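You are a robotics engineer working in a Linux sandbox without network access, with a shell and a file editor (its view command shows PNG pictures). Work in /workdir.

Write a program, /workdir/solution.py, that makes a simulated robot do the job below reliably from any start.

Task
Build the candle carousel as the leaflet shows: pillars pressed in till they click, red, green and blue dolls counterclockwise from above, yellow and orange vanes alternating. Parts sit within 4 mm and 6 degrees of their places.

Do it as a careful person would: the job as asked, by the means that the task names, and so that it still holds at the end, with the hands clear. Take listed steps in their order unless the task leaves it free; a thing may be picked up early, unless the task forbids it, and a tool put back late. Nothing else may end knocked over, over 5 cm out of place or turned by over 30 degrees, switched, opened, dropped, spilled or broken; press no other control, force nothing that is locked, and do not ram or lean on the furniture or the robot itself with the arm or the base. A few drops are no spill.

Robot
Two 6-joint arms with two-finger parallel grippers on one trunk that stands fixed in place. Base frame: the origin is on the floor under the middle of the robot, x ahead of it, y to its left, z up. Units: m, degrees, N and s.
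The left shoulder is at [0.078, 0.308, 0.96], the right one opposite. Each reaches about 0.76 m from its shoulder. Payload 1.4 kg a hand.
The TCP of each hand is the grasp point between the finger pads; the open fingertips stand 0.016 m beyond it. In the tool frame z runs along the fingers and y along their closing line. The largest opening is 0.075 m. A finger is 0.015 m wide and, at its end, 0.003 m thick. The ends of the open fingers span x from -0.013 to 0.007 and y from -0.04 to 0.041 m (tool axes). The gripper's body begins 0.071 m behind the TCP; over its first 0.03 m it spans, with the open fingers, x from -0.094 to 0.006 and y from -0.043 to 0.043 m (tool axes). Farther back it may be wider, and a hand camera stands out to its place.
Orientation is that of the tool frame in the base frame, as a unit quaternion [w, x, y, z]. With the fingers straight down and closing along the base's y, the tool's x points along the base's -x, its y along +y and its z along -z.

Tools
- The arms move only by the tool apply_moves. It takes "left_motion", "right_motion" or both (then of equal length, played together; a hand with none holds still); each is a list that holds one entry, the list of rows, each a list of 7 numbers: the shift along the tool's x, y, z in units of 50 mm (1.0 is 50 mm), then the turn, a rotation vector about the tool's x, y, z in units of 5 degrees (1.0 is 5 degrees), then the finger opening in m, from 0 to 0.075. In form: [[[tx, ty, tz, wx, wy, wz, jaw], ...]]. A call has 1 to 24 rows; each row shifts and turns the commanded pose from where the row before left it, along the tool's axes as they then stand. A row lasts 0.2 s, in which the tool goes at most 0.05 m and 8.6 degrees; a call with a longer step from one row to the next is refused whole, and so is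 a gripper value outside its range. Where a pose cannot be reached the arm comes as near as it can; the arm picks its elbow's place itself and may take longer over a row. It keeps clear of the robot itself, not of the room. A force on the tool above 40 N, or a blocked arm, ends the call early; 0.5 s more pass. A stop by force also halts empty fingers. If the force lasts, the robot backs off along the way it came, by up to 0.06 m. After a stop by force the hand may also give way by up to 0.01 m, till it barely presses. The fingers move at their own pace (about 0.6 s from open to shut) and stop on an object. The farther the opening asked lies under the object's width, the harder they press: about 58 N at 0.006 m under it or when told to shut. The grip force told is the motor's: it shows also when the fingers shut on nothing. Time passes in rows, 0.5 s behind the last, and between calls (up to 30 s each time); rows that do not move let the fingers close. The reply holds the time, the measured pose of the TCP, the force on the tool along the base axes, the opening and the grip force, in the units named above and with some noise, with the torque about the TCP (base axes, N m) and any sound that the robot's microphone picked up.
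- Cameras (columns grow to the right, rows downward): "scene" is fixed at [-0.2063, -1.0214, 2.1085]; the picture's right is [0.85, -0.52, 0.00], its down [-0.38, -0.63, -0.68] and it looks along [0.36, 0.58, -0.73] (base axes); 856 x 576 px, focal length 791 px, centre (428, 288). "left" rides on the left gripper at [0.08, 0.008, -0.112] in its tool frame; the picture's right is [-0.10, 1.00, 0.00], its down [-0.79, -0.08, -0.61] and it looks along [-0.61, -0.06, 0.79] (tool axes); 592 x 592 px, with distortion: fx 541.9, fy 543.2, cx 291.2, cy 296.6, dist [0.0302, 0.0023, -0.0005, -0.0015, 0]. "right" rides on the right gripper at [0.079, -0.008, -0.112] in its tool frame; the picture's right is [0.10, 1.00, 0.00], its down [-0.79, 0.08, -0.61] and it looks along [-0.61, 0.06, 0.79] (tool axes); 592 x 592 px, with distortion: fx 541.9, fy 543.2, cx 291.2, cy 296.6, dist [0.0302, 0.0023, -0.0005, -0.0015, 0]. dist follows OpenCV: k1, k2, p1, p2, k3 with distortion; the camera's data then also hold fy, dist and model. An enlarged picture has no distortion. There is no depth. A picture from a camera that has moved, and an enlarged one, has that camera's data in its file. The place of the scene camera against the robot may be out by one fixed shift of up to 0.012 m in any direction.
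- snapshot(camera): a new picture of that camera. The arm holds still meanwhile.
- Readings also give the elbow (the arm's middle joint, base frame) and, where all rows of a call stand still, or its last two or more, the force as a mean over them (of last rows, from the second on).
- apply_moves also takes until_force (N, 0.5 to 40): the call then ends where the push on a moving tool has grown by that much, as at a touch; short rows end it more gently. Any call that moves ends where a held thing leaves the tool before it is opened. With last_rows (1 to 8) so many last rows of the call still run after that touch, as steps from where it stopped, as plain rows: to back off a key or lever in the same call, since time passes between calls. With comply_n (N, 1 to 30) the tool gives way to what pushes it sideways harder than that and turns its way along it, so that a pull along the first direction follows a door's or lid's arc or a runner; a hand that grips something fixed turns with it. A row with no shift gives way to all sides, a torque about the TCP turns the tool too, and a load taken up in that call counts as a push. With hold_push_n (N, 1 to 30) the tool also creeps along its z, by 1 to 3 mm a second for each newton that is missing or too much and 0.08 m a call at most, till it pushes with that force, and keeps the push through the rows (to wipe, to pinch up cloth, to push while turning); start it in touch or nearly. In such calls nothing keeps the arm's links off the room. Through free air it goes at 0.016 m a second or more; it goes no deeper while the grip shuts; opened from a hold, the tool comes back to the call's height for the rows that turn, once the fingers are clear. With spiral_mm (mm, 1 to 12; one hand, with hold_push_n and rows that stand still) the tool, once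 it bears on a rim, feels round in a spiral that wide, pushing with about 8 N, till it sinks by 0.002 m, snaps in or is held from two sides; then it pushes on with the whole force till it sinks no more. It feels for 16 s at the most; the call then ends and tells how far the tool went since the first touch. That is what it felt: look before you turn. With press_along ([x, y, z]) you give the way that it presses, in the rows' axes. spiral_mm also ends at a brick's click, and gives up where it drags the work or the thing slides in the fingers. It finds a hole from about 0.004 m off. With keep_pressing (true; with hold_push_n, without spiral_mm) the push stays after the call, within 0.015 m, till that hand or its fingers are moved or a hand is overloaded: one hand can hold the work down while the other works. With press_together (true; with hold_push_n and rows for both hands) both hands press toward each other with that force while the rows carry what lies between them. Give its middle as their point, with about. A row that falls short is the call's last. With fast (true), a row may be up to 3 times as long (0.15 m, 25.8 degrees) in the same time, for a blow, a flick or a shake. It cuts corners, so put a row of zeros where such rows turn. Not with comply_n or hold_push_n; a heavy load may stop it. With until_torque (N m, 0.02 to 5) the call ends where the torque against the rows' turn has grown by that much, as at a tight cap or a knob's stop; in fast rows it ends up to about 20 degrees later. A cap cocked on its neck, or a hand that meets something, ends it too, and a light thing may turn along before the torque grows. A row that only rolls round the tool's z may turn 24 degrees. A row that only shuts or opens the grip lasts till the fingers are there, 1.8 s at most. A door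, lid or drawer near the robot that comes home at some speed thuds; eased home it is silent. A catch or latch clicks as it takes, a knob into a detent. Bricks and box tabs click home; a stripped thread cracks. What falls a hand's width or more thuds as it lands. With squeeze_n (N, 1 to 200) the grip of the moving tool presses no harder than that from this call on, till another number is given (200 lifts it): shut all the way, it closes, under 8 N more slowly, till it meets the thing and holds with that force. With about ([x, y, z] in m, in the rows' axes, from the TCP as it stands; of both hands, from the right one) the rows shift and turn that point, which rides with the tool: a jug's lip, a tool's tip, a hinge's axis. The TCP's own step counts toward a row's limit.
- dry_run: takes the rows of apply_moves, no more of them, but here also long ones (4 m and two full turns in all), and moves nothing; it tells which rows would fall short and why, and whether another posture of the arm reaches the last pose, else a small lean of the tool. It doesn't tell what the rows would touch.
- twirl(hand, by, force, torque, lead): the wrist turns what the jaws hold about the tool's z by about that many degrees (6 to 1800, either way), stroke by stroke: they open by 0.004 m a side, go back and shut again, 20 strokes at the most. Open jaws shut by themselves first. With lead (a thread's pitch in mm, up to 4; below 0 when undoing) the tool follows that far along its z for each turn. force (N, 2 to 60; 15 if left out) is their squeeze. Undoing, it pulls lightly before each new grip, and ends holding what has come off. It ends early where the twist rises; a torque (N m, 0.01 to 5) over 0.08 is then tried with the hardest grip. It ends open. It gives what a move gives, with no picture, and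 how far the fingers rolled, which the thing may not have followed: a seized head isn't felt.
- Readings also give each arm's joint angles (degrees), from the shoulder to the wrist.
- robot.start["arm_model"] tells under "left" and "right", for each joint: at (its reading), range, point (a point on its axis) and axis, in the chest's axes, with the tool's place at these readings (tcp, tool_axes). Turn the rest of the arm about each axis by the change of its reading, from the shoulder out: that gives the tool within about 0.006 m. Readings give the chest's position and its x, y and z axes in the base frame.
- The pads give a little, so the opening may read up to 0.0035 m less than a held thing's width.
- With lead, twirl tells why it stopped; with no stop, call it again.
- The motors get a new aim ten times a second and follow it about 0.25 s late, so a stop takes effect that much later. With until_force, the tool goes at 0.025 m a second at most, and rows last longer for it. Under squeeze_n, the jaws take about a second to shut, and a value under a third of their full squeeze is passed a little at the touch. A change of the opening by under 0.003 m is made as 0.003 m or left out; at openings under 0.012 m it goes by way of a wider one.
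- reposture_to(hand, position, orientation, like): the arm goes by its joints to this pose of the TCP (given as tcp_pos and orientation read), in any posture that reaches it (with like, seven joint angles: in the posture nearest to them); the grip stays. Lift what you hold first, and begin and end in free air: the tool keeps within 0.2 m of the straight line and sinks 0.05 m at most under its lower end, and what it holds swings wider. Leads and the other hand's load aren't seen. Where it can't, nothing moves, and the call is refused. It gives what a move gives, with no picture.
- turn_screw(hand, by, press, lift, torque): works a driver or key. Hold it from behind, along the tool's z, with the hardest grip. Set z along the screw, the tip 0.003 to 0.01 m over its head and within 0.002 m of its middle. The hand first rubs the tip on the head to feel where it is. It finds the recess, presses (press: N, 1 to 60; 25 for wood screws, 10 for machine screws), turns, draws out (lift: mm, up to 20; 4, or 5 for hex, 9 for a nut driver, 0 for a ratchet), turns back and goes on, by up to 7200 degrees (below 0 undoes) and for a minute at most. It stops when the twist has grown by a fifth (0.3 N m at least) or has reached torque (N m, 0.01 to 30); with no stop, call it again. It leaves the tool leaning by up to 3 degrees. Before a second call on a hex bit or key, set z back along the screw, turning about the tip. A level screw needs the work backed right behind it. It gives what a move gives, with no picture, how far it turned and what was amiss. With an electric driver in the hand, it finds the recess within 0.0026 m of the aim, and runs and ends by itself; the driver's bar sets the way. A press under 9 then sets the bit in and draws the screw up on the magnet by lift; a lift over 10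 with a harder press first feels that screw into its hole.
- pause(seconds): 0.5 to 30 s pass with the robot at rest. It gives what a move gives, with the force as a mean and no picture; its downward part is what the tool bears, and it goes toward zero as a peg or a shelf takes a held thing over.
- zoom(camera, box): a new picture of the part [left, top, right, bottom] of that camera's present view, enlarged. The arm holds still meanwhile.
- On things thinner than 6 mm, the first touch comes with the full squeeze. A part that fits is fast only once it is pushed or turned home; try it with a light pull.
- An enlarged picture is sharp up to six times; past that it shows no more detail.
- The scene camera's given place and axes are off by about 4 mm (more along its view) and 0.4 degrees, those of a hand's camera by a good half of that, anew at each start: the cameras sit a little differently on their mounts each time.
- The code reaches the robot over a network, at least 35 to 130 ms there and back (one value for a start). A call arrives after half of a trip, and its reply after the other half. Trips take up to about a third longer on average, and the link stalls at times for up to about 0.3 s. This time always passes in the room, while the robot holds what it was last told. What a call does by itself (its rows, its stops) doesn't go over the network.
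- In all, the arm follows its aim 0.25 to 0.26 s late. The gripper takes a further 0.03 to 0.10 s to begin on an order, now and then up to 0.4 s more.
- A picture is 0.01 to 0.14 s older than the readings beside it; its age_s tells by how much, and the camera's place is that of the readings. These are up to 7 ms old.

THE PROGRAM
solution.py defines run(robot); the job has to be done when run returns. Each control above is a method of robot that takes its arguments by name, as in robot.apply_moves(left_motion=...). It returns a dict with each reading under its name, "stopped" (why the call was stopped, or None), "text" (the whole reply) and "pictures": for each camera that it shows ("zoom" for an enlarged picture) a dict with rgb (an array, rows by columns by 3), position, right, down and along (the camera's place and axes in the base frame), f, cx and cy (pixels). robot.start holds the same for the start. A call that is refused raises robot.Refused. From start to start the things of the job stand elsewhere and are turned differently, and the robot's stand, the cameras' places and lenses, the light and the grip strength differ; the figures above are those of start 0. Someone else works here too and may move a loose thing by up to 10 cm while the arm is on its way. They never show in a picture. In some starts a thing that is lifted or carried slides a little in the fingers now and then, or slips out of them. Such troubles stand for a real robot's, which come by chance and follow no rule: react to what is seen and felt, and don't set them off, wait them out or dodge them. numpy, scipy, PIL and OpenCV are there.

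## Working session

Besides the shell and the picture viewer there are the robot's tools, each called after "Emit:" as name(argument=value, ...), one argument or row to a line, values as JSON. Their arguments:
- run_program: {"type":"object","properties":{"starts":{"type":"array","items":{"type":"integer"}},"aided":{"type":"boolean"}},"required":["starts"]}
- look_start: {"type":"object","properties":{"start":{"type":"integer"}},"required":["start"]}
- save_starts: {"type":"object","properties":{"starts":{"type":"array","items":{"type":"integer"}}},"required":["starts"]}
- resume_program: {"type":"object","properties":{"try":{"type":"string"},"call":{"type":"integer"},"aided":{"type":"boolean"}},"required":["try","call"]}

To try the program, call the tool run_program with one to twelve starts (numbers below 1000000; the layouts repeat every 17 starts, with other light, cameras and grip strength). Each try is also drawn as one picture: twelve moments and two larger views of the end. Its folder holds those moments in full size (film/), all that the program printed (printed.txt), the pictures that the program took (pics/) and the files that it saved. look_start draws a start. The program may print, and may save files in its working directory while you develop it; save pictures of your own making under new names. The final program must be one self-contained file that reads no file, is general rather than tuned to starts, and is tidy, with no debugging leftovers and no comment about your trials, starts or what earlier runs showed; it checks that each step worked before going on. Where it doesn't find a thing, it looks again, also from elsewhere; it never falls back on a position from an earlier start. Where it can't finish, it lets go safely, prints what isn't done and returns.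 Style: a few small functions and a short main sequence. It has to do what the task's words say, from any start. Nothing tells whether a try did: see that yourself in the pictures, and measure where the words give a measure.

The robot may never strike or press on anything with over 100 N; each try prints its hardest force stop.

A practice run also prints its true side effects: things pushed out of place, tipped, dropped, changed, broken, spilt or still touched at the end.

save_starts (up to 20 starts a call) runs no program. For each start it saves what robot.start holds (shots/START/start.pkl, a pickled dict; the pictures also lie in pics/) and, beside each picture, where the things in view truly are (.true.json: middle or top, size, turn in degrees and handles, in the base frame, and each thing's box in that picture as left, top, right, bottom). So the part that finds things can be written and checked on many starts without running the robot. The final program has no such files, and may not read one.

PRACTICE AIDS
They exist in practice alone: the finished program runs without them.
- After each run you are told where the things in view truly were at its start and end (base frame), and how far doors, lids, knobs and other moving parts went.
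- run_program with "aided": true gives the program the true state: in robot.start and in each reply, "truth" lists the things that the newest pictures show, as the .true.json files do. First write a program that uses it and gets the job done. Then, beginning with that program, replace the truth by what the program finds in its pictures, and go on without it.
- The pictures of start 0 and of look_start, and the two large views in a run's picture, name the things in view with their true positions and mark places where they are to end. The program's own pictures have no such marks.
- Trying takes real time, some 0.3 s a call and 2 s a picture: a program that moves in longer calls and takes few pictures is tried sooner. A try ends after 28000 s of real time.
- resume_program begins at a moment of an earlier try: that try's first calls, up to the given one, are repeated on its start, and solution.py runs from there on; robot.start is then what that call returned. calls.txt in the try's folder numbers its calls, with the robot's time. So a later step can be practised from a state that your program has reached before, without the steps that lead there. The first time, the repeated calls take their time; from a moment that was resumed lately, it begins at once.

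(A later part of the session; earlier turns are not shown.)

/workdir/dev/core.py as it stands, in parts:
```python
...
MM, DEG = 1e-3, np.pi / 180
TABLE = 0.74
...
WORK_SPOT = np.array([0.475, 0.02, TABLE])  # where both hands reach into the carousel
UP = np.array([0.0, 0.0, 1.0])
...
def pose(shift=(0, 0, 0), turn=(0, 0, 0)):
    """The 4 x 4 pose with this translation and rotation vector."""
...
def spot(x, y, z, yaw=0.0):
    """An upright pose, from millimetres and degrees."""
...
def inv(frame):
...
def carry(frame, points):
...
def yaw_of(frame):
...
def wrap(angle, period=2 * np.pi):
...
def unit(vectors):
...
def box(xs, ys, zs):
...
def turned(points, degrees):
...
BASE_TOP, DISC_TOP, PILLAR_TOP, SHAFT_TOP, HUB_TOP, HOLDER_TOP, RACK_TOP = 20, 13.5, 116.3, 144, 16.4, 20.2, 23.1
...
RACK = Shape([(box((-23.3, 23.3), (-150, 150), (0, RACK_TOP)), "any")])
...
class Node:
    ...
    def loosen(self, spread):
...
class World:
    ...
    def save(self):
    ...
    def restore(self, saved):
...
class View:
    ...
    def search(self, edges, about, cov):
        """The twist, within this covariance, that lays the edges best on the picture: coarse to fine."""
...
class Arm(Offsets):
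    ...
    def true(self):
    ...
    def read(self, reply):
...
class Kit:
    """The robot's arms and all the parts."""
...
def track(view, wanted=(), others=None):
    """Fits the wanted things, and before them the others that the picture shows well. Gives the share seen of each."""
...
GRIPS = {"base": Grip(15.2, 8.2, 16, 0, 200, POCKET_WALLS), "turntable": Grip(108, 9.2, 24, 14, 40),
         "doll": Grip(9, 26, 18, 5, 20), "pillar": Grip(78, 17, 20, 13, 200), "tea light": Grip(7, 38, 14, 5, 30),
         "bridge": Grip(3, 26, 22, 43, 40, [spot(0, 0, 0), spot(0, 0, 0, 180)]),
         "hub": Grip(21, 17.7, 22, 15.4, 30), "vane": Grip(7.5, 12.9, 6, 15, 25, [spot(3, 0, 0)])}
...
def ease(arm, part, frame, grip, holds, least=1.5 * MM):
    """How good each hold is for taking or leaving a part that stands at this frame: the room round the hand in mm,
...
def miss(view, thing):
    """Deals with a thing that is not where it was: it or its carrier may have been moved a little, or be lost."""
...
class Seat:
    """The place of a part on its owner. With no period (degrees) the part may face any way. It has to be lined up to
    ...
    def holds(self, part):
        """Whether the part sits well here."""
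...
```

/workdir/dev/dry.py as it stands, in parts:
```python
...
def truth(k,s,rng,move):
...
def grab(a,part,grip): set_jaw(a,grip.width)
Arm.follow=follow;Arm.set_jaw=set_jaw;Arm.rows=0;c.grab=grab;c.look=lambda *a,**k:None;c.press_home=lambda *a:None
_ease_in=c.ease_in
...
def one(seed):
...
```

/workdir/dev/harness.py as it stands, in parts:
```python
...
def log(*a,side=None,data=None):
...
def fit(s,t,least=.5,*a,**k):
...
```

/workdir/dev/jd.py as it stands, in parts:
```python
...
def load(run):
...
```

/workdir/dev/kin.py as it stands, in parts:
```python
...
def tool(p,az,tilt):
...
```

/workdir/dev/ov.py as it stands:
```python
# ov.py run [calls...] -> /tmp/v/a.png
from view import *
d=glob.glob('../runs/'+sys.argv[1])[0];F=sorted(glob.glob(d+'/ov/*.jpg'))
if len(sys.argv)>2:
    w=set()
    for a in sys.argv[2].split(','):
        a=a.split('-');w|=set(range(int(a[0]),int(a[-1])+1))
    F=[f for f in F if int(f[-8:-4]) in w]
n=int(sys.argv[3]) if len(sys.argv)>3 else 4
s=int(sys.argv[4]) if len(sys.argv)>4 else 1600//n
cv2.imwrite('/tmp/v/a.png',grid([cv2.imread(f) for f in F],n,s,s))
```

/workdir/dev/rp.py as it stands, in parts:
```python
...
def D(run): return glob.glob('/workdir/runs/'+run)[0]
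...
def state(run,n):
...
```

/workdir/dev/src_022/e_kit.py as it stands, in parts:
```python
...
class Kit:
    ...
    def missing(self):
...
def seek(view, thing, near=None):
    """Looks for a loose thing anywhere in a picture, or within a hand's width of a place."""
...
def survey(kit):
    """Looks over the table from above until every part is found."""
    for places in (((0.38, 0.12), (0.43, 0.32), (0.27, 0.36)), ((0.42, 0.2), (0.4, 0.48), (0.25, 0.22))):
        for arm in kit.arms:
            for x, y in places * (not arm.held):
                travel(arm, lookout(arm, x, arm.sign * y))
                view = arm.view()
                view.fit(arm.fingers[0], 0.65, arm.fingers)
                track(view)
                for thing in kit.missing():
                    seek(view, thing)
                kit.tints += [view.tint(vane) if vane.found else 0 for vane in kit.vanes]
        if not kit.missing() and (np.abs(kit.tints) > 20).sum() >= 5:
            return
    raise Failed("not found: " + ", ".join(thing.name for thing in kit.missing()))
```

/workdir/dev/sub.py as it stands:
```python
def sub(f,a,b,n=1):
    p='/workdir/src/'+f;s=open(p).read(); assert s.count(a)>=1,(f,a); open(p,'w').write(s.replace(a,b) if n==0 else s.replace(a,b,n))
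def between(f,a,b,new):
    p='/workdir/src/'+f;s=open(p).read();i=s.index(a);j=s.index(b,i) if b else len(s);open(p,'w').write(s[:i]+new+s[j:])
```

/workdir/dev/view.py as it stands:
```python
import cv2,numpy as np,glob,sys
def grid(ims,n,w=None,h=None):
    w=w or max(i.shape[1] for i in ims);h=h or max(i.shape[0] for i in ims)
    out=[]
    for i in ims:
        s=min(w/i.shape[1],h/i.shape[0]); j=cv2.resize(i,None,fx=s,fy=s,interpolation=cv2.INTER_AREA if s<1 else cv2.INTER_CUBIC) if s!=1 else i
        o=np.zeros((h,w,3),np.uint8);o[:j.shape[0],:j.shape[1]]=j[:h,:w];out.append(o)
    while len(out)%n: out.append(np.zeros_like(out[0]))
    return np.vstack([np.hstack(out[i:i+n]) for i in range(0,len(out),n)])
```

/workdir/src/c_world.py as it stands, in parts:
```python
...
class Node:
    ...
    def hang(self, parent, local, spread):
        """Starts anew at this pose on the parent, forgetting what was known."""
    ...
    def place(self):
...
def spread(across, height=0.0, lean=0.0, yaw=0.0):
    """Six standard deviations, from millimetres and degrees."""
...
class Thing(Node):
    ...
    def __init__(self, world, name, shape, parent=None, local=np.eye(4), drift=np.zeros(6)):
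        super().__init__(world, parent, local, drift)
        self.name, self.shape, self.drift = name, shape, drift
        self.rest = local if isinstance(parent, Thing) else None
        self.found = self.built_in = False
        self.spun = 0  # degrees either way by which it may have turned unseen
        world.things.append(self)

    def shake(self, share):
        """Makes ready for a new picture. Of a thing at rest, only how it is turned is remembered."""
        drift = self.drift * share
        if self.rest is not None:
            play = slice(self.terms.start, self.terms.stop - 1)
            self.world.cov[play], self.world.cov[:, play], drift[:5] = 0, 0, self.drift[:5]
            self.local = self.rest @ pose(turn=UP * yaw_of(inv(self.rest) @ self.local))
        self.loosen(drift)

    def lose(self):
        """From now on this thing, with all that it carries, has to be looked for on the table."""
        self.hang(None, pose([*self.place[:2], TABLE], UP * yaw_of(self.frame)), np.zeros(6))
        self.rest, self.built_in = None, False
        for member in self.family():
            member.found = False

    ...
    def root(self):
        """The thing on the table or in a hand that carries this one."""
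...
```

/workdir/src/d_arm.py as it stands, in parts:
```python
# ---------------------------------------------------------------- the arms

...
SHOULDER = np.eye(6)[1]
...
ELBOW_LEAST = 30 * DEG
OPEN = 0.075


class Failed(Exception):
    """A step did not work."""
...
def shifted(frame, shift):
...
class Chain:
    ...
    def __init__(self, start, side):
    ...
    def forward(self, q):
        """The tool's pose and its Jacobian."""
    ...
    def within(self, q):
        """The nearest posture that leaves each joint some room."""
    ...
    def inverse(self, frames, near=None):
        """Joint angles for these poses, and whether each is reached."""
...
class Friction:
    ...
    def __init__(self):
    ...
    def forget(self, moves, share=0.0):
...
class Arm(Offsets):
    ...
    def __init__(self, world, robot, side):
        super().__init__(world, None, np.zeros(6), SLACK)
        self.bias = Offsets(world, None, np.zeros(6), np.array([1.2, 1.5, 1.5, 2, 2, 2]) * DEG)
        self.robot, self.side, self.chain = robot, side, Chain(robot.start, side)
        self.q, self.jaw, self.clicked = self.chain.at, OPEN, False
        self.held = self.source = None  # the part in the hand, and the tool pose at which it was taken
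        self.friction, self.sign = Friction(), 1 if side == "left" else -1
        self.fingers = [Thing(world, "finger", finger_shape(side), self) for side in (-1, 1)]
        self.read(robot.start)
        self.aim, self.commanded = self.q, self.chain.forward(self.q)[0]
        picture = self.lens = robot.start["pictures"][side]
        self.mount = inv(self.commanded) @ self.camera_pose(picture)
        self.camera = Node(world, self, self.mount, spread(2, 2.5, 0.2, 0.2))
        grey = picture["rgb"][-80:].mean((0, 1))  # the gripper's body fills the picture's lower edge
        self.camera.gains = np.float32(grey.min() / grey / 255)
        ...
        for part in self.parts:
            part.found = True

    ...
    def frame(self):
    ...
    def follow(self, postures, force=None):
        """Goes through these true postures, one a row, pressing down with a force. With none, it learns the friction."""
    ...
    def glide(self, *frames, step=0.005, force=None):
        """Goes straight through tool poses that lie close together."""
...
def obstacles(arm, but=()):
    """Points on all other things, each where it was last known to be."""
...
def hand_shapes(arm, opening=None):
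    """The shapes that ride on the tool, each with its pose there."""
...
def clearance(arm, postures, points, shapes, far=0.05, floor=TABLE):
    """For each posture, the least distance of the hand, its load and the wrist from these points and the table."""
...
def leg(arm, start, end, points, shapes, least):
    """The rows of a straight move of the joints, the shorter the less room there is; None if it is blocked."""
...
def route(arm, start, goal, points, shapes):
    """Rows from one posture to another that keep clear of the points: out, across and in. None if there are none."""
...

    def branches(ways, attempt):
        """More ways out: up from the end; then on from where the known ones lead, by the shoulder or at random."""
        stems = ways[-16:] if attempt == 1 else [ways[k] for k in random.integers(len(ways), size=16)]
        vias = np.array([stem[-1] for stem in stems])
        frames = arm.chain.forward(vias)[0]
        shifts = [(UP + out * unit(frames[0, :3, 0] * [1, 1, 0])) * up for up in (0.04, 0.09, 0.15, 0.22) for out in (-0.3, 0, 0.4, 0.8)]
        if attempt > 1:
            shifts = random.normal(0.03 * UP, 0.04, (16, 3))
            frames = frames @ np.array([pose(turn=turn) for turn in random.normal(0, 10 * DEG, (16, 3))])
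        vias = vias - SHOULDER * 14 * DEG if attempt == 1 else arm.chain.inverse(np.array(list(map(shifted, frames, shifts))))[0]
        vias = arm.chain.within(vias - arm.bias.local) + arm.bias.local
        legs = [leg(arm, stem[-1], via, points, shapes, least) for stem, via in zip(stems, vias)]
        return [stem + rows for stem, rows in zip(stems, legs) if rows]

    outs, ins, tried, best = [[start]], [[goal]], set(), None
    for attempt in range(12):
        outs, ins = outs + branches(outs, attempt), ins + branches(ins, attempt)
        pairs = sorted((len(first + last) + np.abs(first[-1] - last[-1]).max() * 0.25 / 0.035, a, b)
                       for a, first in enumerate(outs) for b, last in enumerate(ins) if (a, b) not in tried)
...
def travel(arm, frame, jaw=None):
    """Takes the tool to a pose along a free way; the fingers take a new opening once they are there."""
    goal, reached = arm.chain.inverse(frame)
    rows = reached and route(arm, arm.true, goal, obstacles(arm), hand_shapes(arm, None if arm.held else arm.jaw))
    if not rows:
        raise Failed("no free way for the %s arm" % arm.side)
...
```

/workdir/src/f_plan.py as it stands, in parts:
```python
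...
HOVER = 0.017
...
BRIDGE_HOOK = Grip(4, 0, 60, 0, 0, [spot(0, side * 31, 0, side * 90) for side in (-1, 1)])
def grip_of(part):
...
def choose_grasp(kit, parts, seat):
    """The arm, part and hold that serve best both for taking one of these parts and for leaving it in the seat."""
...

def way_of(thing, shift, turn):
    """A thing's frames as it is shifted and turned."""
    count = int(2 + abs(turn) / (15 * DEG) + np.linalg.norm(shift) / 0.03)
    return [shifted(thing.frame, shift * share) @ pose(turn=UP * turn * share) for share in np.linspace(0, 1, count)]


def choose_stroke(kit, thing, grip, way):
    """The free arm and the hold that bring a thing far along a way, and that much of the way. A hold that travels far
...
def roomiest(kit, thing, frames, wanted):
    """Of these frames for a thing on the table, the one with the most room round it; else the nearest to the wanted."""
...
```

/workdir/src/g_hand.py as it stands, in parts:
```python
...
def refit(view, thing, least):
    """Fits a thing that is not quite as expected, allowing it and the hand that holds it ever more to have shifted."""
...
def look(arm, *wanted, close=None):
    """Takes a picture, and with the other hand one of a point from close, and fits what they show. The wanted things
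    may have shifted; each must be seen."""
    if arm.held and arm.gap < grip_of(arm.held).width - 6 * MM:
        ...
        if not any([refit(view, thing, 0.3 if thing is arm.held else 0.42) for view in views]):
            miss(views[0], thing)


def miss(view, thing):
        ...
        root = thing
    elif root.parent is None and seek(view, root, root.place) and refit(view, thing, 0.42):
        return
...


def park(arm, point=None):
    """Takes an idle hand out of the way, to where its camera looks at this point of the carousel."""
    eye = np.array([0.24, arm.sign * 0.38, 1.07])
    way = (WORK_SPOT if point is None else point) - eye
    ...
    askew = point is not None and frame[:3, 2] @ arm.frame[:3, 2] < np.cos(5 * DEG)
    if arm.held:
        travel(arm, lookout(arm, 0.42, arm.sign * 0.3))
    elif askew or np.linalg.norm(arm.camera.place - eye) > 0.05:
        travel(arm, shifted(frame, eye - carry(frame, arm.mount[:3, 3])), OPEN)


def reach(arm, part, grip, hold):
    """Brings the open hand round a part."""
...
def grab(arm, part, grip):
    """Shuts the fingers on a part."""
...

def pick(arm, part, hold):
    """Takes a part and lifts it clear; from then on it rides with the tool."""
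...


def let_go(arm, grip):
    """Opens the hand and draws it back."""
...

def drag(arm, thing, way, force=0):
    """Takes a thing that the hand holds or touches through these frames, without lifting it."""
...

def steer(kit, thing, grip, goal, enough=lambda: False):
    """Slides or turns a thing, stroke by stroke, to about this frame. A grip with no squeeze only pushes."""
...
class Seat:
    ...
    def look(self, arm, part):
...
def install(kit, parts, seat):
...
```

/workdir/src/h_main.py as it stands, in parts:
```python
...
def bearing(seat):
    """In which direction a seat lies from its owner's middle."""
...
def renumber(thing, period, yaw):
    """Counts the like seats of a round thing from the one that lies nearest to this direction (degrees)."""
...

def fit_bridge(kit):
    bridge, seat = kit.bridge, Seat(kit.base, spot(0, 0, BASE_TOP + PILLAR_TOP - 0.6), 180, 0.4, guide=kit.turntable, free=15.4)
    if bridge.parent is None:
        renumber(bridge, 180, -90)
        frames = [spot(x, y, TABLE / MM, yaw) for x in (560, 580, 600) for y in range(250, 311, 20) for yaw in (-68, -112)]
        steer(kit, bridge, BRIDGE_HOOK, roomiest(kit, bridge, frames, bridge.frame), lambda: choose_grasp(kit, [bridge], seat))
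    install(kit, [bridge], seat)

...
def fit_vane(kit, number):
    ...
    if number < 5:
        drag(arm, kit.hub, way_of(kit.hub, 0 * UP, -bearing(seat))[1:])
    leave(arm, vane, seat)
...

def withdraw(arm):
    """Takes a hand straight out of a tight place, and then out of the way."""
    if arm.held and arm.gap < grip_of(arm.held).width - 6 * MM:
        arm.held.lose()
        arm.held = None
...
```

```bash
cd /workdir/dev; cat > t22.py <<'EOF'
from rp import *
import re
for run in('021_start19','022_start19','023_start100','023_start103','023_start105','023_start111'):
    L=open(D(run)+'/log.txt').read().split('\n');o=[]
    for i,l in enumerate(L):
        m=re.search(r'put_in (\w+) (pillar|turntable)',l)
        if m:
            n=int(l.split()[0])
            if not os.path.exists(D(run)+'/st/%04d.pkl'%n): continue
            try: k,v=state(run,n)
            except Exception as e: o.append('%d:%s'%(n,type(e).__name__));continue
            a=getattr(k,m[1])
            track(v,[a.held]);r=[]
            for wider in(0,3,8):
                b=k.world.save();k.holder.loosen(k.holder.drift*wider);r.append('%.2f'%(v.fit(k.holder,.5) or 0));k.world.restore(b)
            o.append('%d:%s'%(n,'/'.join(r)))
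    print(run,*o)
EOF
python3 t22.py; python3 ov.py 023_start105 688-697 4 400
```

```text
021_start19 87:0.90/0.91/0.91 120:0.92/0.92/0.92 159:0.93/0.94/0.93
022_start19
023_start100 55:0.00/0.00/0.00 231:0.91/0.91/0.91 265:0.00/0.00/0.00
023_start103 47:0.91/0.91/0.91 223:0.91/0.91/0.92 261:0.00/0.00/0.00
023_start105 64:0.52/0.93/0.94 212:0.91/0.91/0.91 265:0.00/0.00/0.00
023_start111 49:0.00/0.00/0.00 238:0.94/0.94/0.94 283:0.00/0.00/0.00
```

View /tmp/v/a.png

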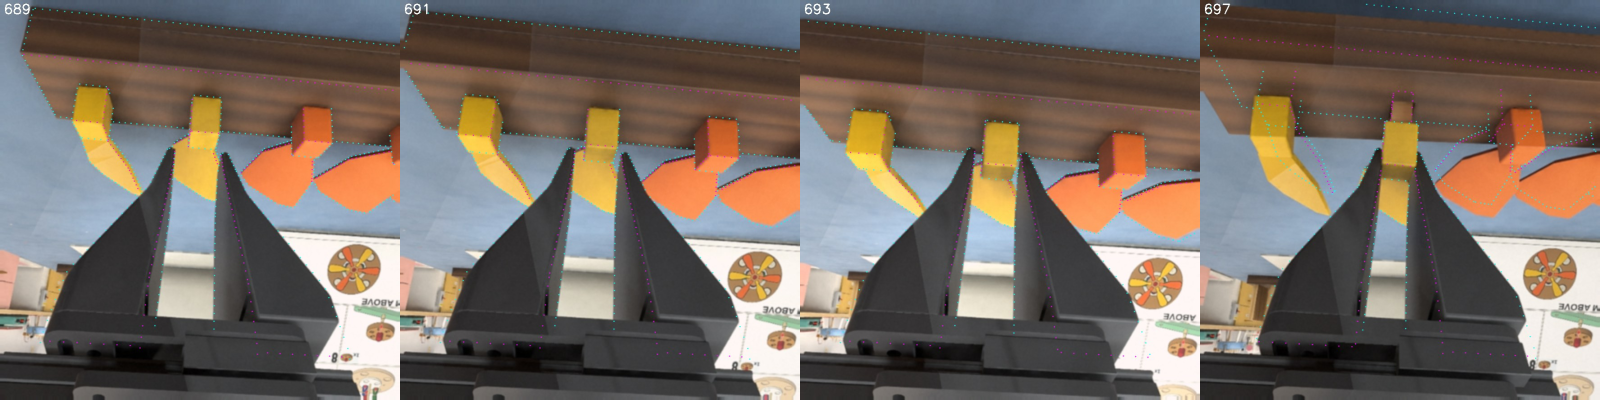

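```bash
cd /workdir/dev; cat > t23.py <<'EOF'
from rp import *
import re
for run in('021_start19','022_start19','023_start103','023_start105','023_start111'):
    L=open(D(run)+'/log.txt').read().split('\n');o=[];last=None;miss=None
    for i,l in enumerate(L):
        if ' miss ' in l: miss=l
        if re.search(r' gap 1[12]\.',l):
            pre=[x for x in L[i-6:i+1] if 'fits' in x];post=[x for x in L[i:i+8] if 'fits' in x]
            g=lambda x:(re.findall(r'rack:(\S+)',x) or ['?'])[0]
            J=[re.sub(r'\s+',' ',x.split('J')[1]) for x in L[i:i+5] if ' J ' in x]
            if pre and post: print(run,l.split()[0],g(pre[-1]),g(post[0]),re.sub(r'\s+',' ',miss.split('miss')[1]),J[:1])
EOF
python3 t23.py; python3 - <<'EOF'
import cv2,glob,sys
sys.path.insert(0,'/workdir/dev')
from view import grid
F=[sorted(glob.glob(f'/workdir/shots/{s}/pics/*right.png'))[0] for s in range(17)]
cv2.imwrite('/tmp/v/a.png',grid([cv2.imread(f) for f in F],6,240,240))
EOF
```

```text
021_start19 291 0.73 0.64  [ 0.4 -0.1 0.3] [-0.1 -0.3 0.1] z -0.5 [' [-6 92 51 12 -7 -1] [ 0 -1 -1 1 0 0] 0']
022_start19 293 0.73 0.62  [-0.8 0.7 0.1] [-0.2 -0.2 -0.3] z 0.3 [' [ 3 74 69 21 9 10] [ 0 -1 -1 1 0 0] 0']
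022_start19 345 0.76 0.67  [-0. 0.5 -0.6] [-0.3 -0. -0.1] z 0.5 [' [ 1 -65 -7 46 -1 0] [ 0 -1 -1 1 0 0] 0']
022_start19 577 0.79 0.72  [ 1.3 0.1 -0.2] [-0. -0.1 0.1] z -0.6 [' [-18 -8 10 42 -6 -1] [ 0 -1 -1 1 0 0] 0']
022_start19 672 0.78 0.74  [-0.6 0.6 0.1] [ 0.1 -0.1 -0.2] z 0.3 [' [ 5 -72 -3 5 3 -1] [ 0 -1 -1 1 0 0] 0']
022_start19 783 0.73 0.74  [ 0.9 -0.7 -0.5] [-0. 0. -0.5] z -0.1 [' [ -4 -85 -5 -18 2 0] [ 0 -1 -1 1 0 0] 0']
023_start103 685 0.77 0.69  [-0.1 0.7 0.4] [ 0.1 -0.1 -0.2] z -0.3 [' [ 0 14 26 -41 0 0] [ 0 -1 -1 1 0 0] 0']
023_start103 737 0.78 0.76  [-0.9 -0.3 -0.6] [ 0. -0. 0.1] z 1.0 [' [ 1 -50 -25 25 10 0] [ 0 -1 -1 1 0 0] 0']
023_start103 780 0.82 0.20  [-0.1 -0. 1.2] [0.4 0.2 0.4] z -1.0 [' [-11 53 24 18 0 0] [ 0 -1 -1 1 0 0] 0']
023_start105 694 0.77 0.40  [-0.5 -0.3 0.6] [-0.1 -0.7 -0.2] z -0.2 [' [-12 78 38 59 11 0] [ 0 -1 -1 1 0 0] 0']
023_start105 743 0.77 0.70  [ 0.8 -1.1 0.6] [-0. -0.4 -0.1] z -0.9 [' [ -8 -104 -4 35 -1 0] [ 0 -1 -1 1 0 0] 0']
023_start105 819 0.81 0.77  [ 0.4 -0.5 -0. ] [-0.1 -0.1 -0.1] z -0.2 [' [-25 3 -28 58 -8 0] [ 0 -1 -1 1 0 0] 0']
023_start105 895 0.78 0.74  [-0.1 0. -0.9] [-0.1 -0.4 -0.2] z 0.8 [' [ 15 -51 -9 -9 8 1] [ 0 -1 -1 1 0 0] 0']
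023_start105 953 0.73 0.68  [ 0.6 -0.2 -0.8] [ 0.2 0.2 -0.1] z 0.4 [' [ -5 -53 41 -38 -3 1] [ 0 -1 -1 1 0 0] 0']
023_start105 1009 0.78 0.14  [-0.2 1.4 0.5] [-0.1 -0.5 -0. ] z -0.3 [' [ 6 82 0 89 7 1] [ 0 -1 -1 1 0 0] 0']
023_start111 731 0.73 0.67  [-0.3 0.2 -0.1] [0.3 0. 0.1] z 0.3 [' [ 5 13 -9 16 2 -1] [ 0 -1 -1 1 0 0] 0']
023_start111 796 0.75 0.70  [-0.9 -1. -0.3] [0.4 0. 0.5] z 0.8 [' [ -4 -43 -13 75 -3 -9] [ 0 -1 -1 1 0 0] 0']
023_start111 855 0.76 0.75  [ 0.3 0.8 -0.7] [0.2 0.2 0.1] z 0.3 [' [ 9 -28 -9 43 1 0] [ 0 -1 -1 1 0 0] 0']
023_start111 897 0.77 0.70  [-1. 0.5 0.1] [-0.3 -0.2 0.1] z 0.5 [' [10 0 8 -4 0 0] [ 0 -1 -1 1 0 0] 0']
023_start111 938 0.70 ?  [-0.8 0.6 0.2] [-0.1 0.1 -0.3] z 0.3 [' [ 4 -94 -16 4 -12 0] [ 0 -1 -1 1 0 0] 0']
023_start111 991 0.79 0.13  [0.9 0.1 0.5] [0.2 0.1 0.3] z -0.9 [' [-4 69 20 53 2 0] [ 0 -1 -1 1 0 0] 0']
```

```bash
cd /workdir/dev; cp -r ../src src_023; cat > e1.py <<'EOF'
from sub import *
# --- things: one way to stand on a parent
between('c_world.py','''        super().__init__(world, parent, local, drift)
        self.name''','''        self.found = self.built_in''','''        super().__init__(world)
        self.name, self.shape = name, shape
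        self.settle(parent, local, drift)
''')
sub('c_world.py','''    def shake(self, share):''','''    def settle(self, parent, local, drift):
        """From now on it lies at this pose: on a thing, in a hand or, with no parent, on the table."""
        self.hang(parent, local, drift)
        self.drift, self.rest = drift, local if isinstance(parent, Thing) else None

    def shake(self, share):''')
sub('c_world.py','''        self.hang(None, pose([*self.place[:2], TABLE], UP * yaw_of(self.frame)), np.zeros(6))
        self.rest, self.built_in = None, False
''','''        self.settle(None, pose([*self.place[:2], TABLE], UP * yaw_of(self.frame)), spread(1, yaw=0.5))
        self.built_in = False
''')
# --- travel: room round the other hand
sub('d_arm.py','''OPEN = 0.075
''','''OPEN = 0.075
GUARD = box(range(-160, 71, 23), range(-110, 111, 22), range(-260, 81, 34)) * MM  # the room that a hand wants to itself
''')
sub('d_arm.py','''    rows = reached and route(arm, arm.true, goal, obstacles(arm), hand_shapes(arm, None if arm.held else arm.jaw))
''','''    points, shapes, guard = obstacles(arm), hand_shapes(arm, None if arm.held else arm.jaw), carry(arm.other.frame, GUARD)
    if clearance(arm, np.array([arm.true, goal]), guard, shapes, floor=0).min() > 0.015:
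        points = np.vstack([points, guard])
    rows = reached and route(arm, arm.true, goal, points, shapes)
''')
between('d_arm.py','''    def branches(ways, attempt):''','''    outs, ins, tried''','''    def branches(ways, attempt):
        """More ways out: first up from the end; then on from where the known ones lead, by the shoulder or at random."""
        stems = ways[-16:] if attempt == 1 else [ways[k] for k in random.integers(len(ways), size=16)]
        vias = np.array([stem[-1] for stem in stems])
        frames = arm.chain.forward(vias)[0]
        if attempt == 0:
            back = unit(frames[0, :3, 0] * [1, 1, 0])
            frames[:, :3, 3] += [(UP + out * back) * up * random.uniform(0.9, 1.1)
                                 for up in (0.04, 0.09, 0.15, 0.22) for out in (-0.3, 0, 0.4, 0.8)]
        else:
            frames[:, :3, 3] += random.normal(0.03 * UP, 0.04, (len(stems), 3))
            frames = frames @ [pose(turn=random.normal(0, 10 * DEG, 3)) for _ in stems]
        vias = vias - SHOULDER * 14 * DEG if attempt == 1 else arm.chain.inverse(frames)[0]
        vias = arm.chain.within(vias - arm.bias.local) + arm.bias.local
        legs = [leg(arm, stem[-1], via, points, shapes, least) for stem, via in zip(stems, vias)]
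        return [stem + rows for stem, rows in zip(stems, legs) if rows]

''')
sub('d_arm.py','''        self.held = self.source = None  # the part in the hand, and the tool pose at which it was taken
''','''        self.held = self.source = None  # the part in the hand; the tool's pose as it was taken, and how it lay
''')
sub('g_hand.py','arm.sign * 0.38, 1.07','arm.sign * 0.42, 1.07')
# --- survey: only things with a patch can be sought
sub('e_kit.py','''                for thing in kit.missing():
                    seek(view, thing)
''','''                for thing in kit.missing():
                    if isinstance(thing, Loose):
                        seek(view, thing)
''')
sub('g_hand.py','''    elif root.parent is None and seek(''','''    elif root.parent is None and isinstance(root, Loose) and seek(''')
# --- picking
between('g_hand.py','''def pick(arm, part, hold):''','''def let_go''','''def rock_out(arm, height):
    """Lifts with a rocking wrist, so that a tenon does not jam in its slot."""
    rows = np.arange(int(height / (0.55 * MM)))
    postures = np.linspace(arm.true, arm.chain.inverse(shifted(arm.frame, UP * height), arm.true)[0], len(rows))
    postures[:, 4] += 0.9 * DEG * np.sin(rows * np.pi / 4)
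    arm.follow(postures[1:], 0)


def pick(arm, part, hold):
    """Takes a part and lifts it clear; from then on it rides with the tool."""
    grip, rack = grip_of(part), part.parent if part.parent and part.parent.shape is RACK else None
    reach(arm, part, grip, hold)
    local, keyed = inv(arm.frame) @ part.frame, len(grip.holds) < 3
    grab(arm, part, grip)
    local[1, 3] = 0
    start = arm.frame
    arm.held, arm.clicked, arm.source = part, False, (start, part.parent, part.local, part.drift)
    part.settle(arm, local, spread(0.3, 0.3, 0.4, 0.4 * keyed))
    part.loosen(3.3 * part.drift)
    if rack:
        rock_out(arm, grip.depth + 0.002)
    else:
        arm.glide(shifted(start, UP * (grip.depth + 0.002)), step=0.003, force=0)
    arm.glide(shifted(start, UP * (grip.depth + HOVER)), force=0)
    arm.friction.forget(5)
    view = look(arm, part)
    if rack and not refit(view, rack, 0.52) and put_back(arm):
        raise Failed("the rack came along with the " + part.name)


def put_back(arm):
    """Lowers the held part to where it was taken. Lets go if it gets there, else lifts it again; tells which."""
    part, above, (start, *lay) = arm.held, arm.frame, arm.source
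    arm.glide(start, step=0.003, force=2)
    if arm.place[2] > start[2, 3] + 6 * MM:
        arm.glide(above, force=0)
        return False
    part.settle(*lay)
    part.root().loosen(4 * part.root().drift)
    let_go(arm, grip_of(part))
    return True


''')
sub('g_hand.py','''            miss(views[0], thing)
''','''            miss(views[0], thing)
    return views[0]
''')
sub('g_hand.py','''    may have shifted; each must be seen."""''','''    may have shifted; each must be seen. Gives the first picture."""''')
between('g_hand.py','''def steer(kit''','''# ------''','''def stroke(kit, thing, grip, goal):
    """Slides or turns a thing toward this frame, as far as one hold allows. A grip with no squeeze only pushes."""
    arm, hold, way = choose_stroke(kit, thing, grip, way_of(thing, goal))
    reach(arm, thing, grip, hold)
    if grip.squeeze:
        grab(arm, thing, grip)
    drag(arm, thing, way, 4 * (thing is kit.base))
    let_go(arm, grip)
    look(arm, thing)


def steer(kit, thing, grip, goal):
    """Slides or turns a thing, stroke by stroke, to about this frame."""
    for _ in range(7):
        off = inv(thing.frame) @ way_of(thing, goal)[-1]
        log('  left to go', off[:3, 3] / MM, yaw_of(off) / DEG)
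        if np.linalg.norm(off[:3, 3]) < 0.013 and abs(yaw_of(off)) < 7 * DEG:
            return
        stroke(kit, thing, grip, goal)
    raise Failed("the %s does not go where it is wanted" % thing.name)


''')
sub('f_plan.py','''def way_of(thing, shift, turn):
    """A thing's frames as it is shifted and turned."""
''','''def way_of(thing, goal):
    """A thing's frames as it goes to the goal: over the table or, in a seat, round its axis."""
    shift, turn = (goal[:3, 3] - thing.place) * [1, 1, 0] * (thing.parent is None), wrap(yaw_of(goal) - yaw_of(thing.frame))
''')
sub('h_main.py','way_of(kit.hub, 0 * UP, -bearing(seat))[1:]','way_of(kit.hub, kit.hub.frame @ pose(turn=-UP * bearing(seat)))[1:]')
between('h_main.py','''    if bridge.parent is None:
        renumber(bridge''','''    install(kit, [bridge], seat)''','''    for _ in range(4):
        if bridge.parent or bridge.place[0] < 0.52 or choose_grasp(kit, [bridge], seat):
            break
        renumber(bridge, 180, -90)
        nearer = min(bridge.place[0] / MM - 40, 600)
        frames = [spot(nearer - x, y, TABLE / MM, yaw) for x in (0, 20) for y in range(250, 311, 20) for yaw in (-68, -112)]
        stroke(kit, bridge, BRIDGE_HOOK, roomiest(kit, bridge, frames, bridge.frame))
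''')
sub('h_main.py','''def fit_bridge(kit):
''','''def fit_bridge(kit):
    """Where no hand can take the bridge across its middle, the fingers first rake it nearer and askew."""
''')
between('h_main.py','''        if arm.held:
            part, grip = arm.held, grip_of(arm.held)''','''        withdraw(arm)


def run''','''        if arm.held:
            travel(arm, shifted(arm.source[0], UP * (grip_of(arm.held).depth + HOVER)))
            if not put_back(arm):
                raise Failed("the %s does not go back" % arm.held.name)
''')
EOF
PYTHONPATH=. python3 e1.py && python3 build.py && python3 -c "import core" && python3 brief.py 023_start111 | cut -c1-900 | sed -n 13,16p
```

```text
 ck12@520 73s: r tea light gap 36.7 h8 [0.7 -0.4 0.7] sits [-0.5 0.2 0.3] [-0. -0. -0.]
 ck13@682 255s: STE togo [6.8 -4.5 0.] -21.0 togo [15.3 -7.4 0.] -17.4 togo [15.8 -7.7 0.] -17.5 togo [14.2 -6.5 0.] -17.4 togo [15.7 -7.8 0.] -17.5 togo [15.6 -7.5 0.] -17.5 togo [15.6 -7.2 0.] -17.5 @621 TROUBLE the bridge does not go where it is wanted STE togo [-4.3 -7.2 0.] -17.5 togo [4. -6.9 0.] -11.7 l bridge gap 25.1 h6 [-1.4 1.2 17.1] [-0.1 0.1 0.4] sits [0.2 -0.1 0.3] [0.2 -0. 0.]
 ck14@718 53s: l hub gap 16.7 h4 [-0.2 -0.9 6.3] [-0.3 0.1 -0.7] sits [-0.1 -0.3 -0.5] [0.1 0. -0.]
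 ck15@785 89s: r yellow vane gap 12.1 h12 [0.5 0.1 10.6] [0.3 0.4 0.9] sits [0.3 0.1 0.6] [-0.1 2.5 0.1]
```

```bash
cd /workdir/dev; sed -i 's/c.press_home=lambda \*a:None/c.press_home=lambda *a:None;c.refit=lambda *a:True/' dry.py; cat > t24.py <<'EOF'
from dry import *
class R: start=pickle.load(open('../shots/9/start.pkl','rb'))
k=Kit(R);truth(k,9,np.random.default_rng(0),0)
k.base.local=pose(WORK_SPOT)
for t in k.dolls+k.lights+[k.hub]: t.local=spot(900,900,740)
seat=Seat(k.base, spot(0, 0, BASE_TOP + PILLAR_TOP - 0.6), 180, 0.4, guide=k.turntable, free=15.4)
grip=GRIPS['bridge'];leaving=ease(k.left,k.bridge,seat.frame,grip,seat.turns[:,None]@grip.holds[0]).max(0)
print('leave',leaving.round(0))
for y in(250,290,330):
  print('y',y,'yaws',list(range(-130,-49,10)))
  for x in range(500,681,20):
    print(x,*['%4.0f'%np.minimum(ease(k.left,k.bridge,spot(x,y,740,a),grip,grip.holds),leaving).max() for a in range(-130,-49,10)])
for s in range(17):
    T=[t for f in glob.glob(f'../shots/{s}/pics/*.true.json') for t in json.load(open(f))['things'] if 'bridge' in t['name']];print(s,np.round(np.array(T[0]['centre'][:2])*1e3),round(T[0]['yaw']),end='; ')
EOF
python3 t24.py
```

```text
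leave [-1. -1. -1.  5.  8. 10. 10.  9.  9.  9.  8.  8.]
y 250 yaws [-130, -120, -110, -100, -90, -80, -70, -60, -50]
500    9    8    8    7    8    8    8    9    8
520    9    8    8    7    8    8    8    9    9
540    9    8    8    7    8    8    8    9    9
560    9    8    8    6    6    8    8    9    9
580    9    8    6   -1   -1    6    8    9    9
600    8    7    3   -1   -1    4    7    8    9
620    7    5   -1   -1   -1   -1    6    8    9
640    6   -1   -1   -1   -1   -1    3    7    8
660    4   -1   -1   -1   -1   -1   -1    5    8
680   -1   -1   -1   -1   -1   -1   -1   -1    7
y 290 yaws [-130, -120, -110, -100, -90, -80, -70, -60, -50]
500    8    8    8    8    7    8    8    5   -1
520    9    8    8    8    7    8    8    9    5
540    9    8    8    8    7    8    8    9    9
560    9    8    8    7    6    7    8    9    9
580    9    8    7    4   -1    5    7    9    9
600    9    8    5   -1   -1   -1    6    8    9
620    8    7    3   -1   -1   -1    4    7    8
640    7    5   -1   -1   -1   -1   -1    6    8
660    7   -1   -1   -1   -1   -1   -1    4    7
680    5   -1   -1   -1   -1   -1   -1   -1    5
y 330 yaws [-130, -120, -110, -100, -90, -80, -70, -60, -50]
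500    9    9    8    8    7    8    8    8    3
520    9    9    8    8    7    8    8    8    9
540    9    9    8    8    7    8    8    8    9
560    9    9    8    8    6    7    8    8    9
580    9    9    8    6   -1    4    6    8    9
600    9    8    6   -1   -1   -1    4    7    8
620    9    7    5   -1   -1   -1   -1    6    8
640    8    7   -1   -1   -1   -1   -1    5    7
660    7    5   -1   -1   -1   -1   -1   -1    6
680    6   -1   -1   -1   -1   -1   -1   -1    4
0 [639. 271.] -74; 1 [570. 286.] -84; 2 [646. 302.] -87; 3 [656. 288.] -93; 4 [624. 295.] -62; 5 [587. 274.] -84; 6 [568. 264.] -90; 7 [588. 256.] -94; 8 [661. 302.] -122; 9 [584. 264.] -90; 10 [589. 301.] -81; 11 [584. 285.] -94; 12 [638. 273.] -94; 13 [615. 285.] -57; 14 [640. 302.] -99; 15 [618. 279.] -93; 16 [693. 291.] -98; 
```

```bash
cd /workdir/dev; PYTHONPATH=. python3 -c "
from sub import *
sub('h_main.py','MM - 40, 600)','MM - 40, 580)')"; python3 build.py; (python3 dry.py 9 16 3 15 6 & python3 dry.py 2 12 14 7 4 ; wait) 2>&1 | cut -c1-330
```

```text
2 |be |ba drag |tu L13 |do L10 |do drag R11 |do drag L11 |pi L13 |pi L11 |li R7 L6 |li R9 |li R6 |li R12 |br --1 drag L9 L9 |hu L13 |va R8 drag |va R4 drag |va R4 drag |va R4 drag |va R3 drag |va R3 51s
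9 |be |ba drag |tu L13 |do L11 |do drag L10 |do drag L8 |pi L13 |pi L12 |li R8 L8 |li R7 |li R6 |li R12 |br --1 drag L10 L10 |hu L12 |va R8 drag |va R4 drag |va R4 drag |va R4 drag |va R3 drag |va R4 58s
12 |be |ba drag |tu L13 |do L11 |do drag L10 |do drag L10 |pi L14 |pi L12 |li R8 L8 |li R6 |li R7 |li R11 |br --1 drag L8 L8 |hu L13 |va R8 drag |va R4 drag |va R4 drag |va R4 drag |va R3 drag |va R4 59s
16 |be |ba drag |tu L13 |do L6 |do drag L10 |do drag L9 |pi L14 |pi L12 |li R8 L8 |li R7 |li R6 |li R12 |br --1 drag L10 L10 |hu L13 |va R8 drag |va R4 drag |va R4 drag |va R4 drag |va R3 drag |va R3 62s
3 |be |ba drag |tu L13 |do L6 |do L9 |do drag L9 |pi L13 |pi L12 |li R6 FAILED no free way for the right arm 43s
14 |be |ba drag |tu L13 |do L7 |do L9 |do drag L10 |pi L13 |pi L12 |li R6 L7 |li R9 |li R6 |li R12 |br --1 drag L9 L9 |hu L13 |va R8 drag |va R4 drag |va R4 drag |va R3 drag |va R3 drag |va R3 58s
15 |be |ba drag |tu L13 |do L10 |do drag L10 |do drag L10 |pi L13 |pi L12 |li R6 L7 |li R9 |li R5 |li R12 |br --1 drag L10 L10 |hu L13 |va R8 drag |va R4 drag |va R4 drag |va R4 drag |va R3 drag |va R4 54s
7 |be |ba drag |tu L13 |do L10 |do drag L10 |do drag L10 |pi L13 |pi L12 |li L9 L6 |li R9 |li R8 |li R12 |br --1 drag L10 L10 |hu L12 |va R9 drag |va R4 drag |va R4 drag |va R4 drag |va R4 drag |va R4 58s
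6 |be |ba drag |tu L13 |do L11 |do drag L10 |do drag L7 |pi L13 |pi L12 |li L9 L7 |li R8 |li R7 FAILED no free way for the right arm 51s
4 |be |ba drag |tu L13 |do L11 |do drag L9 |do drag L10 |pi L14 |pi L12 |li R8 L8 |li R7 |li R7 |li R12 |br L6 L6 |hu L13 |va R8 drag |va R4 drag |va R4 drag |va R4 drag |va R3 drag |va R4 64s
```

```bash
cd /workdir/dev; cat > t25.py <<'EOF'
from dry import *
_t=c.travel
def travel(arm,frame,jaw=None):
    goal,_=arm.chain.inverse(frame);shapes=hand_shapes(arm, None if arm.held else arm.jaw);guard=carry(arm.other.frame,GUARD)
    real=np.vstack([carry(p.frame,p.shape.skin) for p in arm.other.parts])
    e=np.array([arm.true,goal]);g=clearance(arm,e,guard,shapes,.3,0)
    if g.min()<.08:
        rows=route(arm,arm.true,goal,obstacles(arm),shapes)
        print(arm.side,'ends guard',g*1e3,'real',clearance(arm,e,real,shapes,.3,0)*1e3,'from',arm.place*1e3,'to',frame[:3,3]*1e3,'other',arm.other.place*1e3,'route real min',rows and '%.0f'%(clearance(arm,np.array(rows),real,shapes,.3,0).min()*1e3),np.degrees(arm.true).round(),np.degrees(goal).round(),flush=True)
    return _t(arm,frame,jaw)
c.travel=travel
c.fit_bridge=lambda k:(_ for _ in ()).throw(Failed('end'))
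for s in sys.argv[1:]: one(int(s))
EOF
(python3 t25.py 3 & python3 t25.py 6; wait) 2>&1 | cut -c1-260; grep -n "TROUBLE" ../runs/023_start100/log.txt | head -3
```

```text
right ends guard [ 49.7 300. ] real [135.1 300. ] from [369.5 -35.5 805.8] to [ 292.7 -303.2 1020.7] other [ 296.6  307.5 1016.1] route real min 133 [ 51.  41.  92.  52. 130.  98.] [-14. -15. 109.  77.  58. -73.]
right ends guard [ 49.9 300. ] real [135.3 300. ] from [369.5 -35.5 805.8] to [ 292.8 -303.1 1021. ] other [ 296.8  307.7 1016.4] route real min 133 [ 51.  41.  92.  52. 130.  98.] [-14. -15. 109.  77.  58. -73.]
left ends guard [300.   63.7] real [300.  159.2] from [521.3 397.5 786.7] to [434.5  19.7 815.5] other [ 292.7 -303.2 1020.7] route real min 159 [-13.  34. 118. -16.  85.  -5.] [ 44.  32. 110.   2. 118.  33.]
left ends guard [300.   45.7] real [300. 138.] from [555.2 361.5 786.2] to [443.6   0.8 815. ] other [ 292.8 -303.1 1021. ] route real min 123 [-16.  44.  99.   5.  53. -44.] [ 46.  35. 108.  -2. 120.  32.]
left ends guard [50.4 52.5] real [140.3 161.1] from [403.2  20.7 825.9] to [440.6  11.5 936. ] other [ 292.7 -303.2 1020.7] route real min 141 [ 47.  27. 115.   3. 119.  36.] [ 43.  38.  65.  62. 119.  61.]
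left ends guard [ 30.6 128.4] real [123.3 240.3] from [410.2   2.3 823.2] to [486.2  63.7 930.4] other [ 292.8 -303.1 1021. ] route real min 119 [ 49.  30. 114.  -2. 122.  35.] [ 21.  44.  58.  68.  51. -75.]
left ends guard [300.  57.] real [300.  148.7] from [521.4 272.9 786.7] to [434.7  18.2 815.5] other [ 292.7 -303.2 1020.7] route real min 127 [ -7.  48.  86.  38.  47. -79.] [ 44.  33. 108.   4. 119.  35.]
left ends guard [ 47.3 300. ] real [112.3 300. ] from [449.8  -0.1 918.9] to [500.7 292.  807.9] other [ 292.8 -303.1 1021. ] route real min 98 [ 46.  46.  57.  68. 129.  76.] [ -8.  32. 110.  10.  54. -49.]
left ends guard [ 42.4 300. ] real [128.7 300. ] from [403.5  17.9 825.9] to [421.8 320.8 914.3] other [ 292.7 -303.2 1020.7] route real min 129 [ 47.  28. 114.   5. 121.  38.] [-3. 23. 91. 58. 90. -3.]
left ends guard [300.   74.7] real [300.  174.8] from [430.1 320.8 884.9] to [400.3  30.3 884.7] other [ 292.7 -303.2 1020.7] route real min 175 [-3. 26. 93. 53. 90. -3.] [ 39.  41.  70.  62.  87. -23.]
left ends guard [300.   69.8] real [300.  172.2] from [415.4 281.  884.9] to [404.9  24.  884.7] other [ 292.8 -303.1 1021. ] route real min 172 [ 3. 23. 97. 51. 90.  2.] [ 40.  43.  66.  63.  87. -23.]
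left ends guard [ 71.3 300. ] real [169.9 300. ] from [397.5  35.8 899.3] to [411.4 268.5 905.9] other [ 292.7 -303.2 1020.7] route real min 172 [ 39.  39.  70.  64.  87. -23.] [  6.   2. 123.  23.  93.   5.]
left ends guard [ 71.4 300. ] real [167.4 300. ] from [402.   29.6 899.3] to [396.7 236.7 905.9] other [ 292.8 -303.1 1021. ] route real min 174 [ 39.  41.  66.  65.  87. -23.] [ 10.  -1. 125.  23.  89.  -2.]
left ends guard [141.9  33. ] real [274.4 159.2] from [520.6  29.4 893. ] to [ 497.5 -115.8  805.9] other [ 308.3 -307.4 1031.2] route real min 159 [32. 42. 69. 38. 99. 15.] [ 46.  56.  71.  10. 100.  11.]
left ends guard [ 39.5 171.4] real [158.4 300. ] from [ 533.2 -137.2  784.7] to [409.7  97.3 799.7] other [ 274.1 -293.5 1029. ] route real min 154 [44. 70. 49. 19. 99. 10.] [ 26.  22. 133. -18.  75. -16.]
right ends guard [300.   29.8] real [300.  164.3] from [ 537.2 -252.3  786.1] to [419.3  83.1 801.1] other [ 296.8  307.7 1016.4] route real min 114 [ 6. 50. 76. 37. 91.  5.] [ 47.  65.  45.  60.  78. -49.]
right ends guard [300.   31.6] real [300.  160.9] from [ 519.  -253.4  786.1] to [414.7  88.7 801.1] other [ 289.7  309.2 1006.5] route real min 97 [ 6. 43. 90. 27. 92.  6.] [ 46.  61.  53.  53.  75. -48.]
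right ends guard [ 36.4 300. ] real [162.8 300. ] from [420.6  70.8 822.3] to [ 292.8 -303.1 1021. ] other [ 296.8  307.7 1016.4] route real min 131 [ 45.  61.  48.  61.  78. -50.] [-14. -15. 109.  77.  58. -73.]
right ends guard [ 35.1 300. ] real [168.4 300. ] from [416.4  73.4 821.4] to [ 596.7 -288.5  809.1] other [ 289.7  309.2 1006.5] route real min 108 [ 45.  57.  56.  54.  75. -50.] [ -1.  44.  91.   7.  80. -12.]
right ends guard [269.7  26.1] real [300.  158.1] from [ 574.3 -142.   786.1] to [419.3  83.1 801.1] other [ 290.5  308.9 1008. ] route real min 113 [17. 67. 44. 53. 90.  1.] [ 47.  65.  45.  60.  78. -49.]
6 |be |ba drag |tu L13 |do L11 |do drag L10 |do drag L7 |pi L13 |pi L12 |li L9 L7 |li R8 |li R7 |li R12 |<l FAILED end 53s
right ends guard [ 29.5 300. ] real [157.1 300. ] from [420.6  70.8 822.3] to [ 605.3 -220.1  809.1] other [ 290.5  308.9 1008. ] route real min 120 [ 45.  61.  48.  61.  78. -50.] [  6.  47.  85.   9.  80. -12.]
3 |be |ba drag |tu L13 |do L6 |do L9 |do drag L9 |pi L13 |pi L12 |li R6 L6 |li R8 |li R5 |li R12 |<l FAILED end 66s
46:  20   41.6 TROUBLE the base has moved
117:  59  124.7 TROUBLE the seat of the turntable has moved
581: 342  602.3 TROUBLE the right arm was stopped on its way
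```

```bash
cd /workdir/dev; cat > t26.py <<'EOF'
from dry import *
_t=c.travel
def travel(arm,frame,jaw=None):
    goal,_=arm.chain.inverse(frame);shapes=hand_shapes(arm, None if arm.held else arm.jaw);guard=carry(arm.other.frame,GUARD)
    if arm.side=='right' and max(arm.place[1] if arm.place[2]<.85 else -1,frame[1,3] if frame[2,3]<.85 else -1)>.06 and not hasattr(arm,'xx'):
        print('held' if arm.held else 'free',arm.place*1e3,frame[:3,3]*1e3)
        for pts in(obstacles(arm),np.vstack([obstacles(arm),guard])):
            o=[]
            for _ in range(6):
                t=time.time();rows=route(arm,arm.true,goal,pts,shapes);o.append('%s/%.1fs'%(rows and len(rows),time.time()-t))
            print('  ',*o,flush=True)
    return _t(arm,frame,jaw)
c.travel=travel
c.fit_bridge=lambda k:(_ for _ in ()).throw(Failed('end'))
for s in sys.argv[1:]: one(int(s))
EOF
(python3 t26.py 3 >/tmp/o1 & python3 t26.py 6 >/tmp/o2; wait) 2>&1; cat /tmp/o1 /tmp/o2| cut -c1-260;  sed -n 570,590p ../runs/023_start100/log.txt | cut -c1-200
```

```text
held [ 537.2 -252.3  786.1] [419.3  83.1 801.1]
   31/2.0s 30/1.9s 32/2.2s 29/2.0s 30/1.9s 31/2.1s
   44/4.8s None/21.3s 38/5.0s 38/19.3s 35/7.2s 35/9.6s
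3 |be |ba drag |tu L13 |do L6 |do L9 |do drag L9 |pi L13 |pi L12 |li R6 FAILED no free way for the right arm 120s
held [ 519.  -253.4  786.1] [414.7  88.7 801.1]
   29/2.4s 30/3.2s 28/2.6s 30/2.8s 28/2.3s 27/2.1s
   30/3.9s 39/5.4s 37/3.8s 37/2.0s 44/19.3s 33/13.6s
free [416.4  73.4 821.4] [ 596.7 -288.5  809.1]
   28/1.0s 27/0.9s 27/0.9s 27/0.9s 27/0.9s 27/0.9s
   36/0.9s 34/2.9s 39/4.3s 37/1.6s 34/3.5s 36/1.0s
6 |be |ba drag |tu L13 |do L11 |do drag L10 |do drag L7 |pi L13 |pi L12 |li L9 L7 |li R8 |li R7 |li R12 |<l FAILED end 123s
 339  596.2    fits turnta:0.76 greend:0.68 pillar:0.81 reddol:0.88 tealig:0.62 base:0.79 tealig:0.81
 340  596.2     sits [-0.   0.4  0.4] [ 0.1 -0.2  0. ]
 340  596.2   plan (np.int64(0), np.int64(0), np.int64(1), np.int64(9)) 7.453075320473347
 340  596.2 pick left tea light
 340  596.2  reach left tea light
 340  596.2   travel right
 340  596.2      fits turnta:0.41 greend:0.38 base:0.77 tealig:0.02
 341  601.4    STOPPED out of reach
 342  602.3    FAILED the right arm was stopped on its way
 342  602.3   FAILED the right arm was stopped on its way
 342  602.3  FAILED the right arm was stopped on its way
 342  602.3 TROUBLE the right arm was stopped on its way
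 342  602.3 recover
 342  602.3  travel right
 343  603.9   STOPPED out of reach
 344  604.8   FAILED the right arm was stopped on its way
 344  604.8  FAILED the right arm was stopped on its way
 344  604.8 TROUBLE the right arm was stopped on its way
 344  604.8 recover
 344  604.8  travel right
 345  606.3   STOPPED out of reach
```

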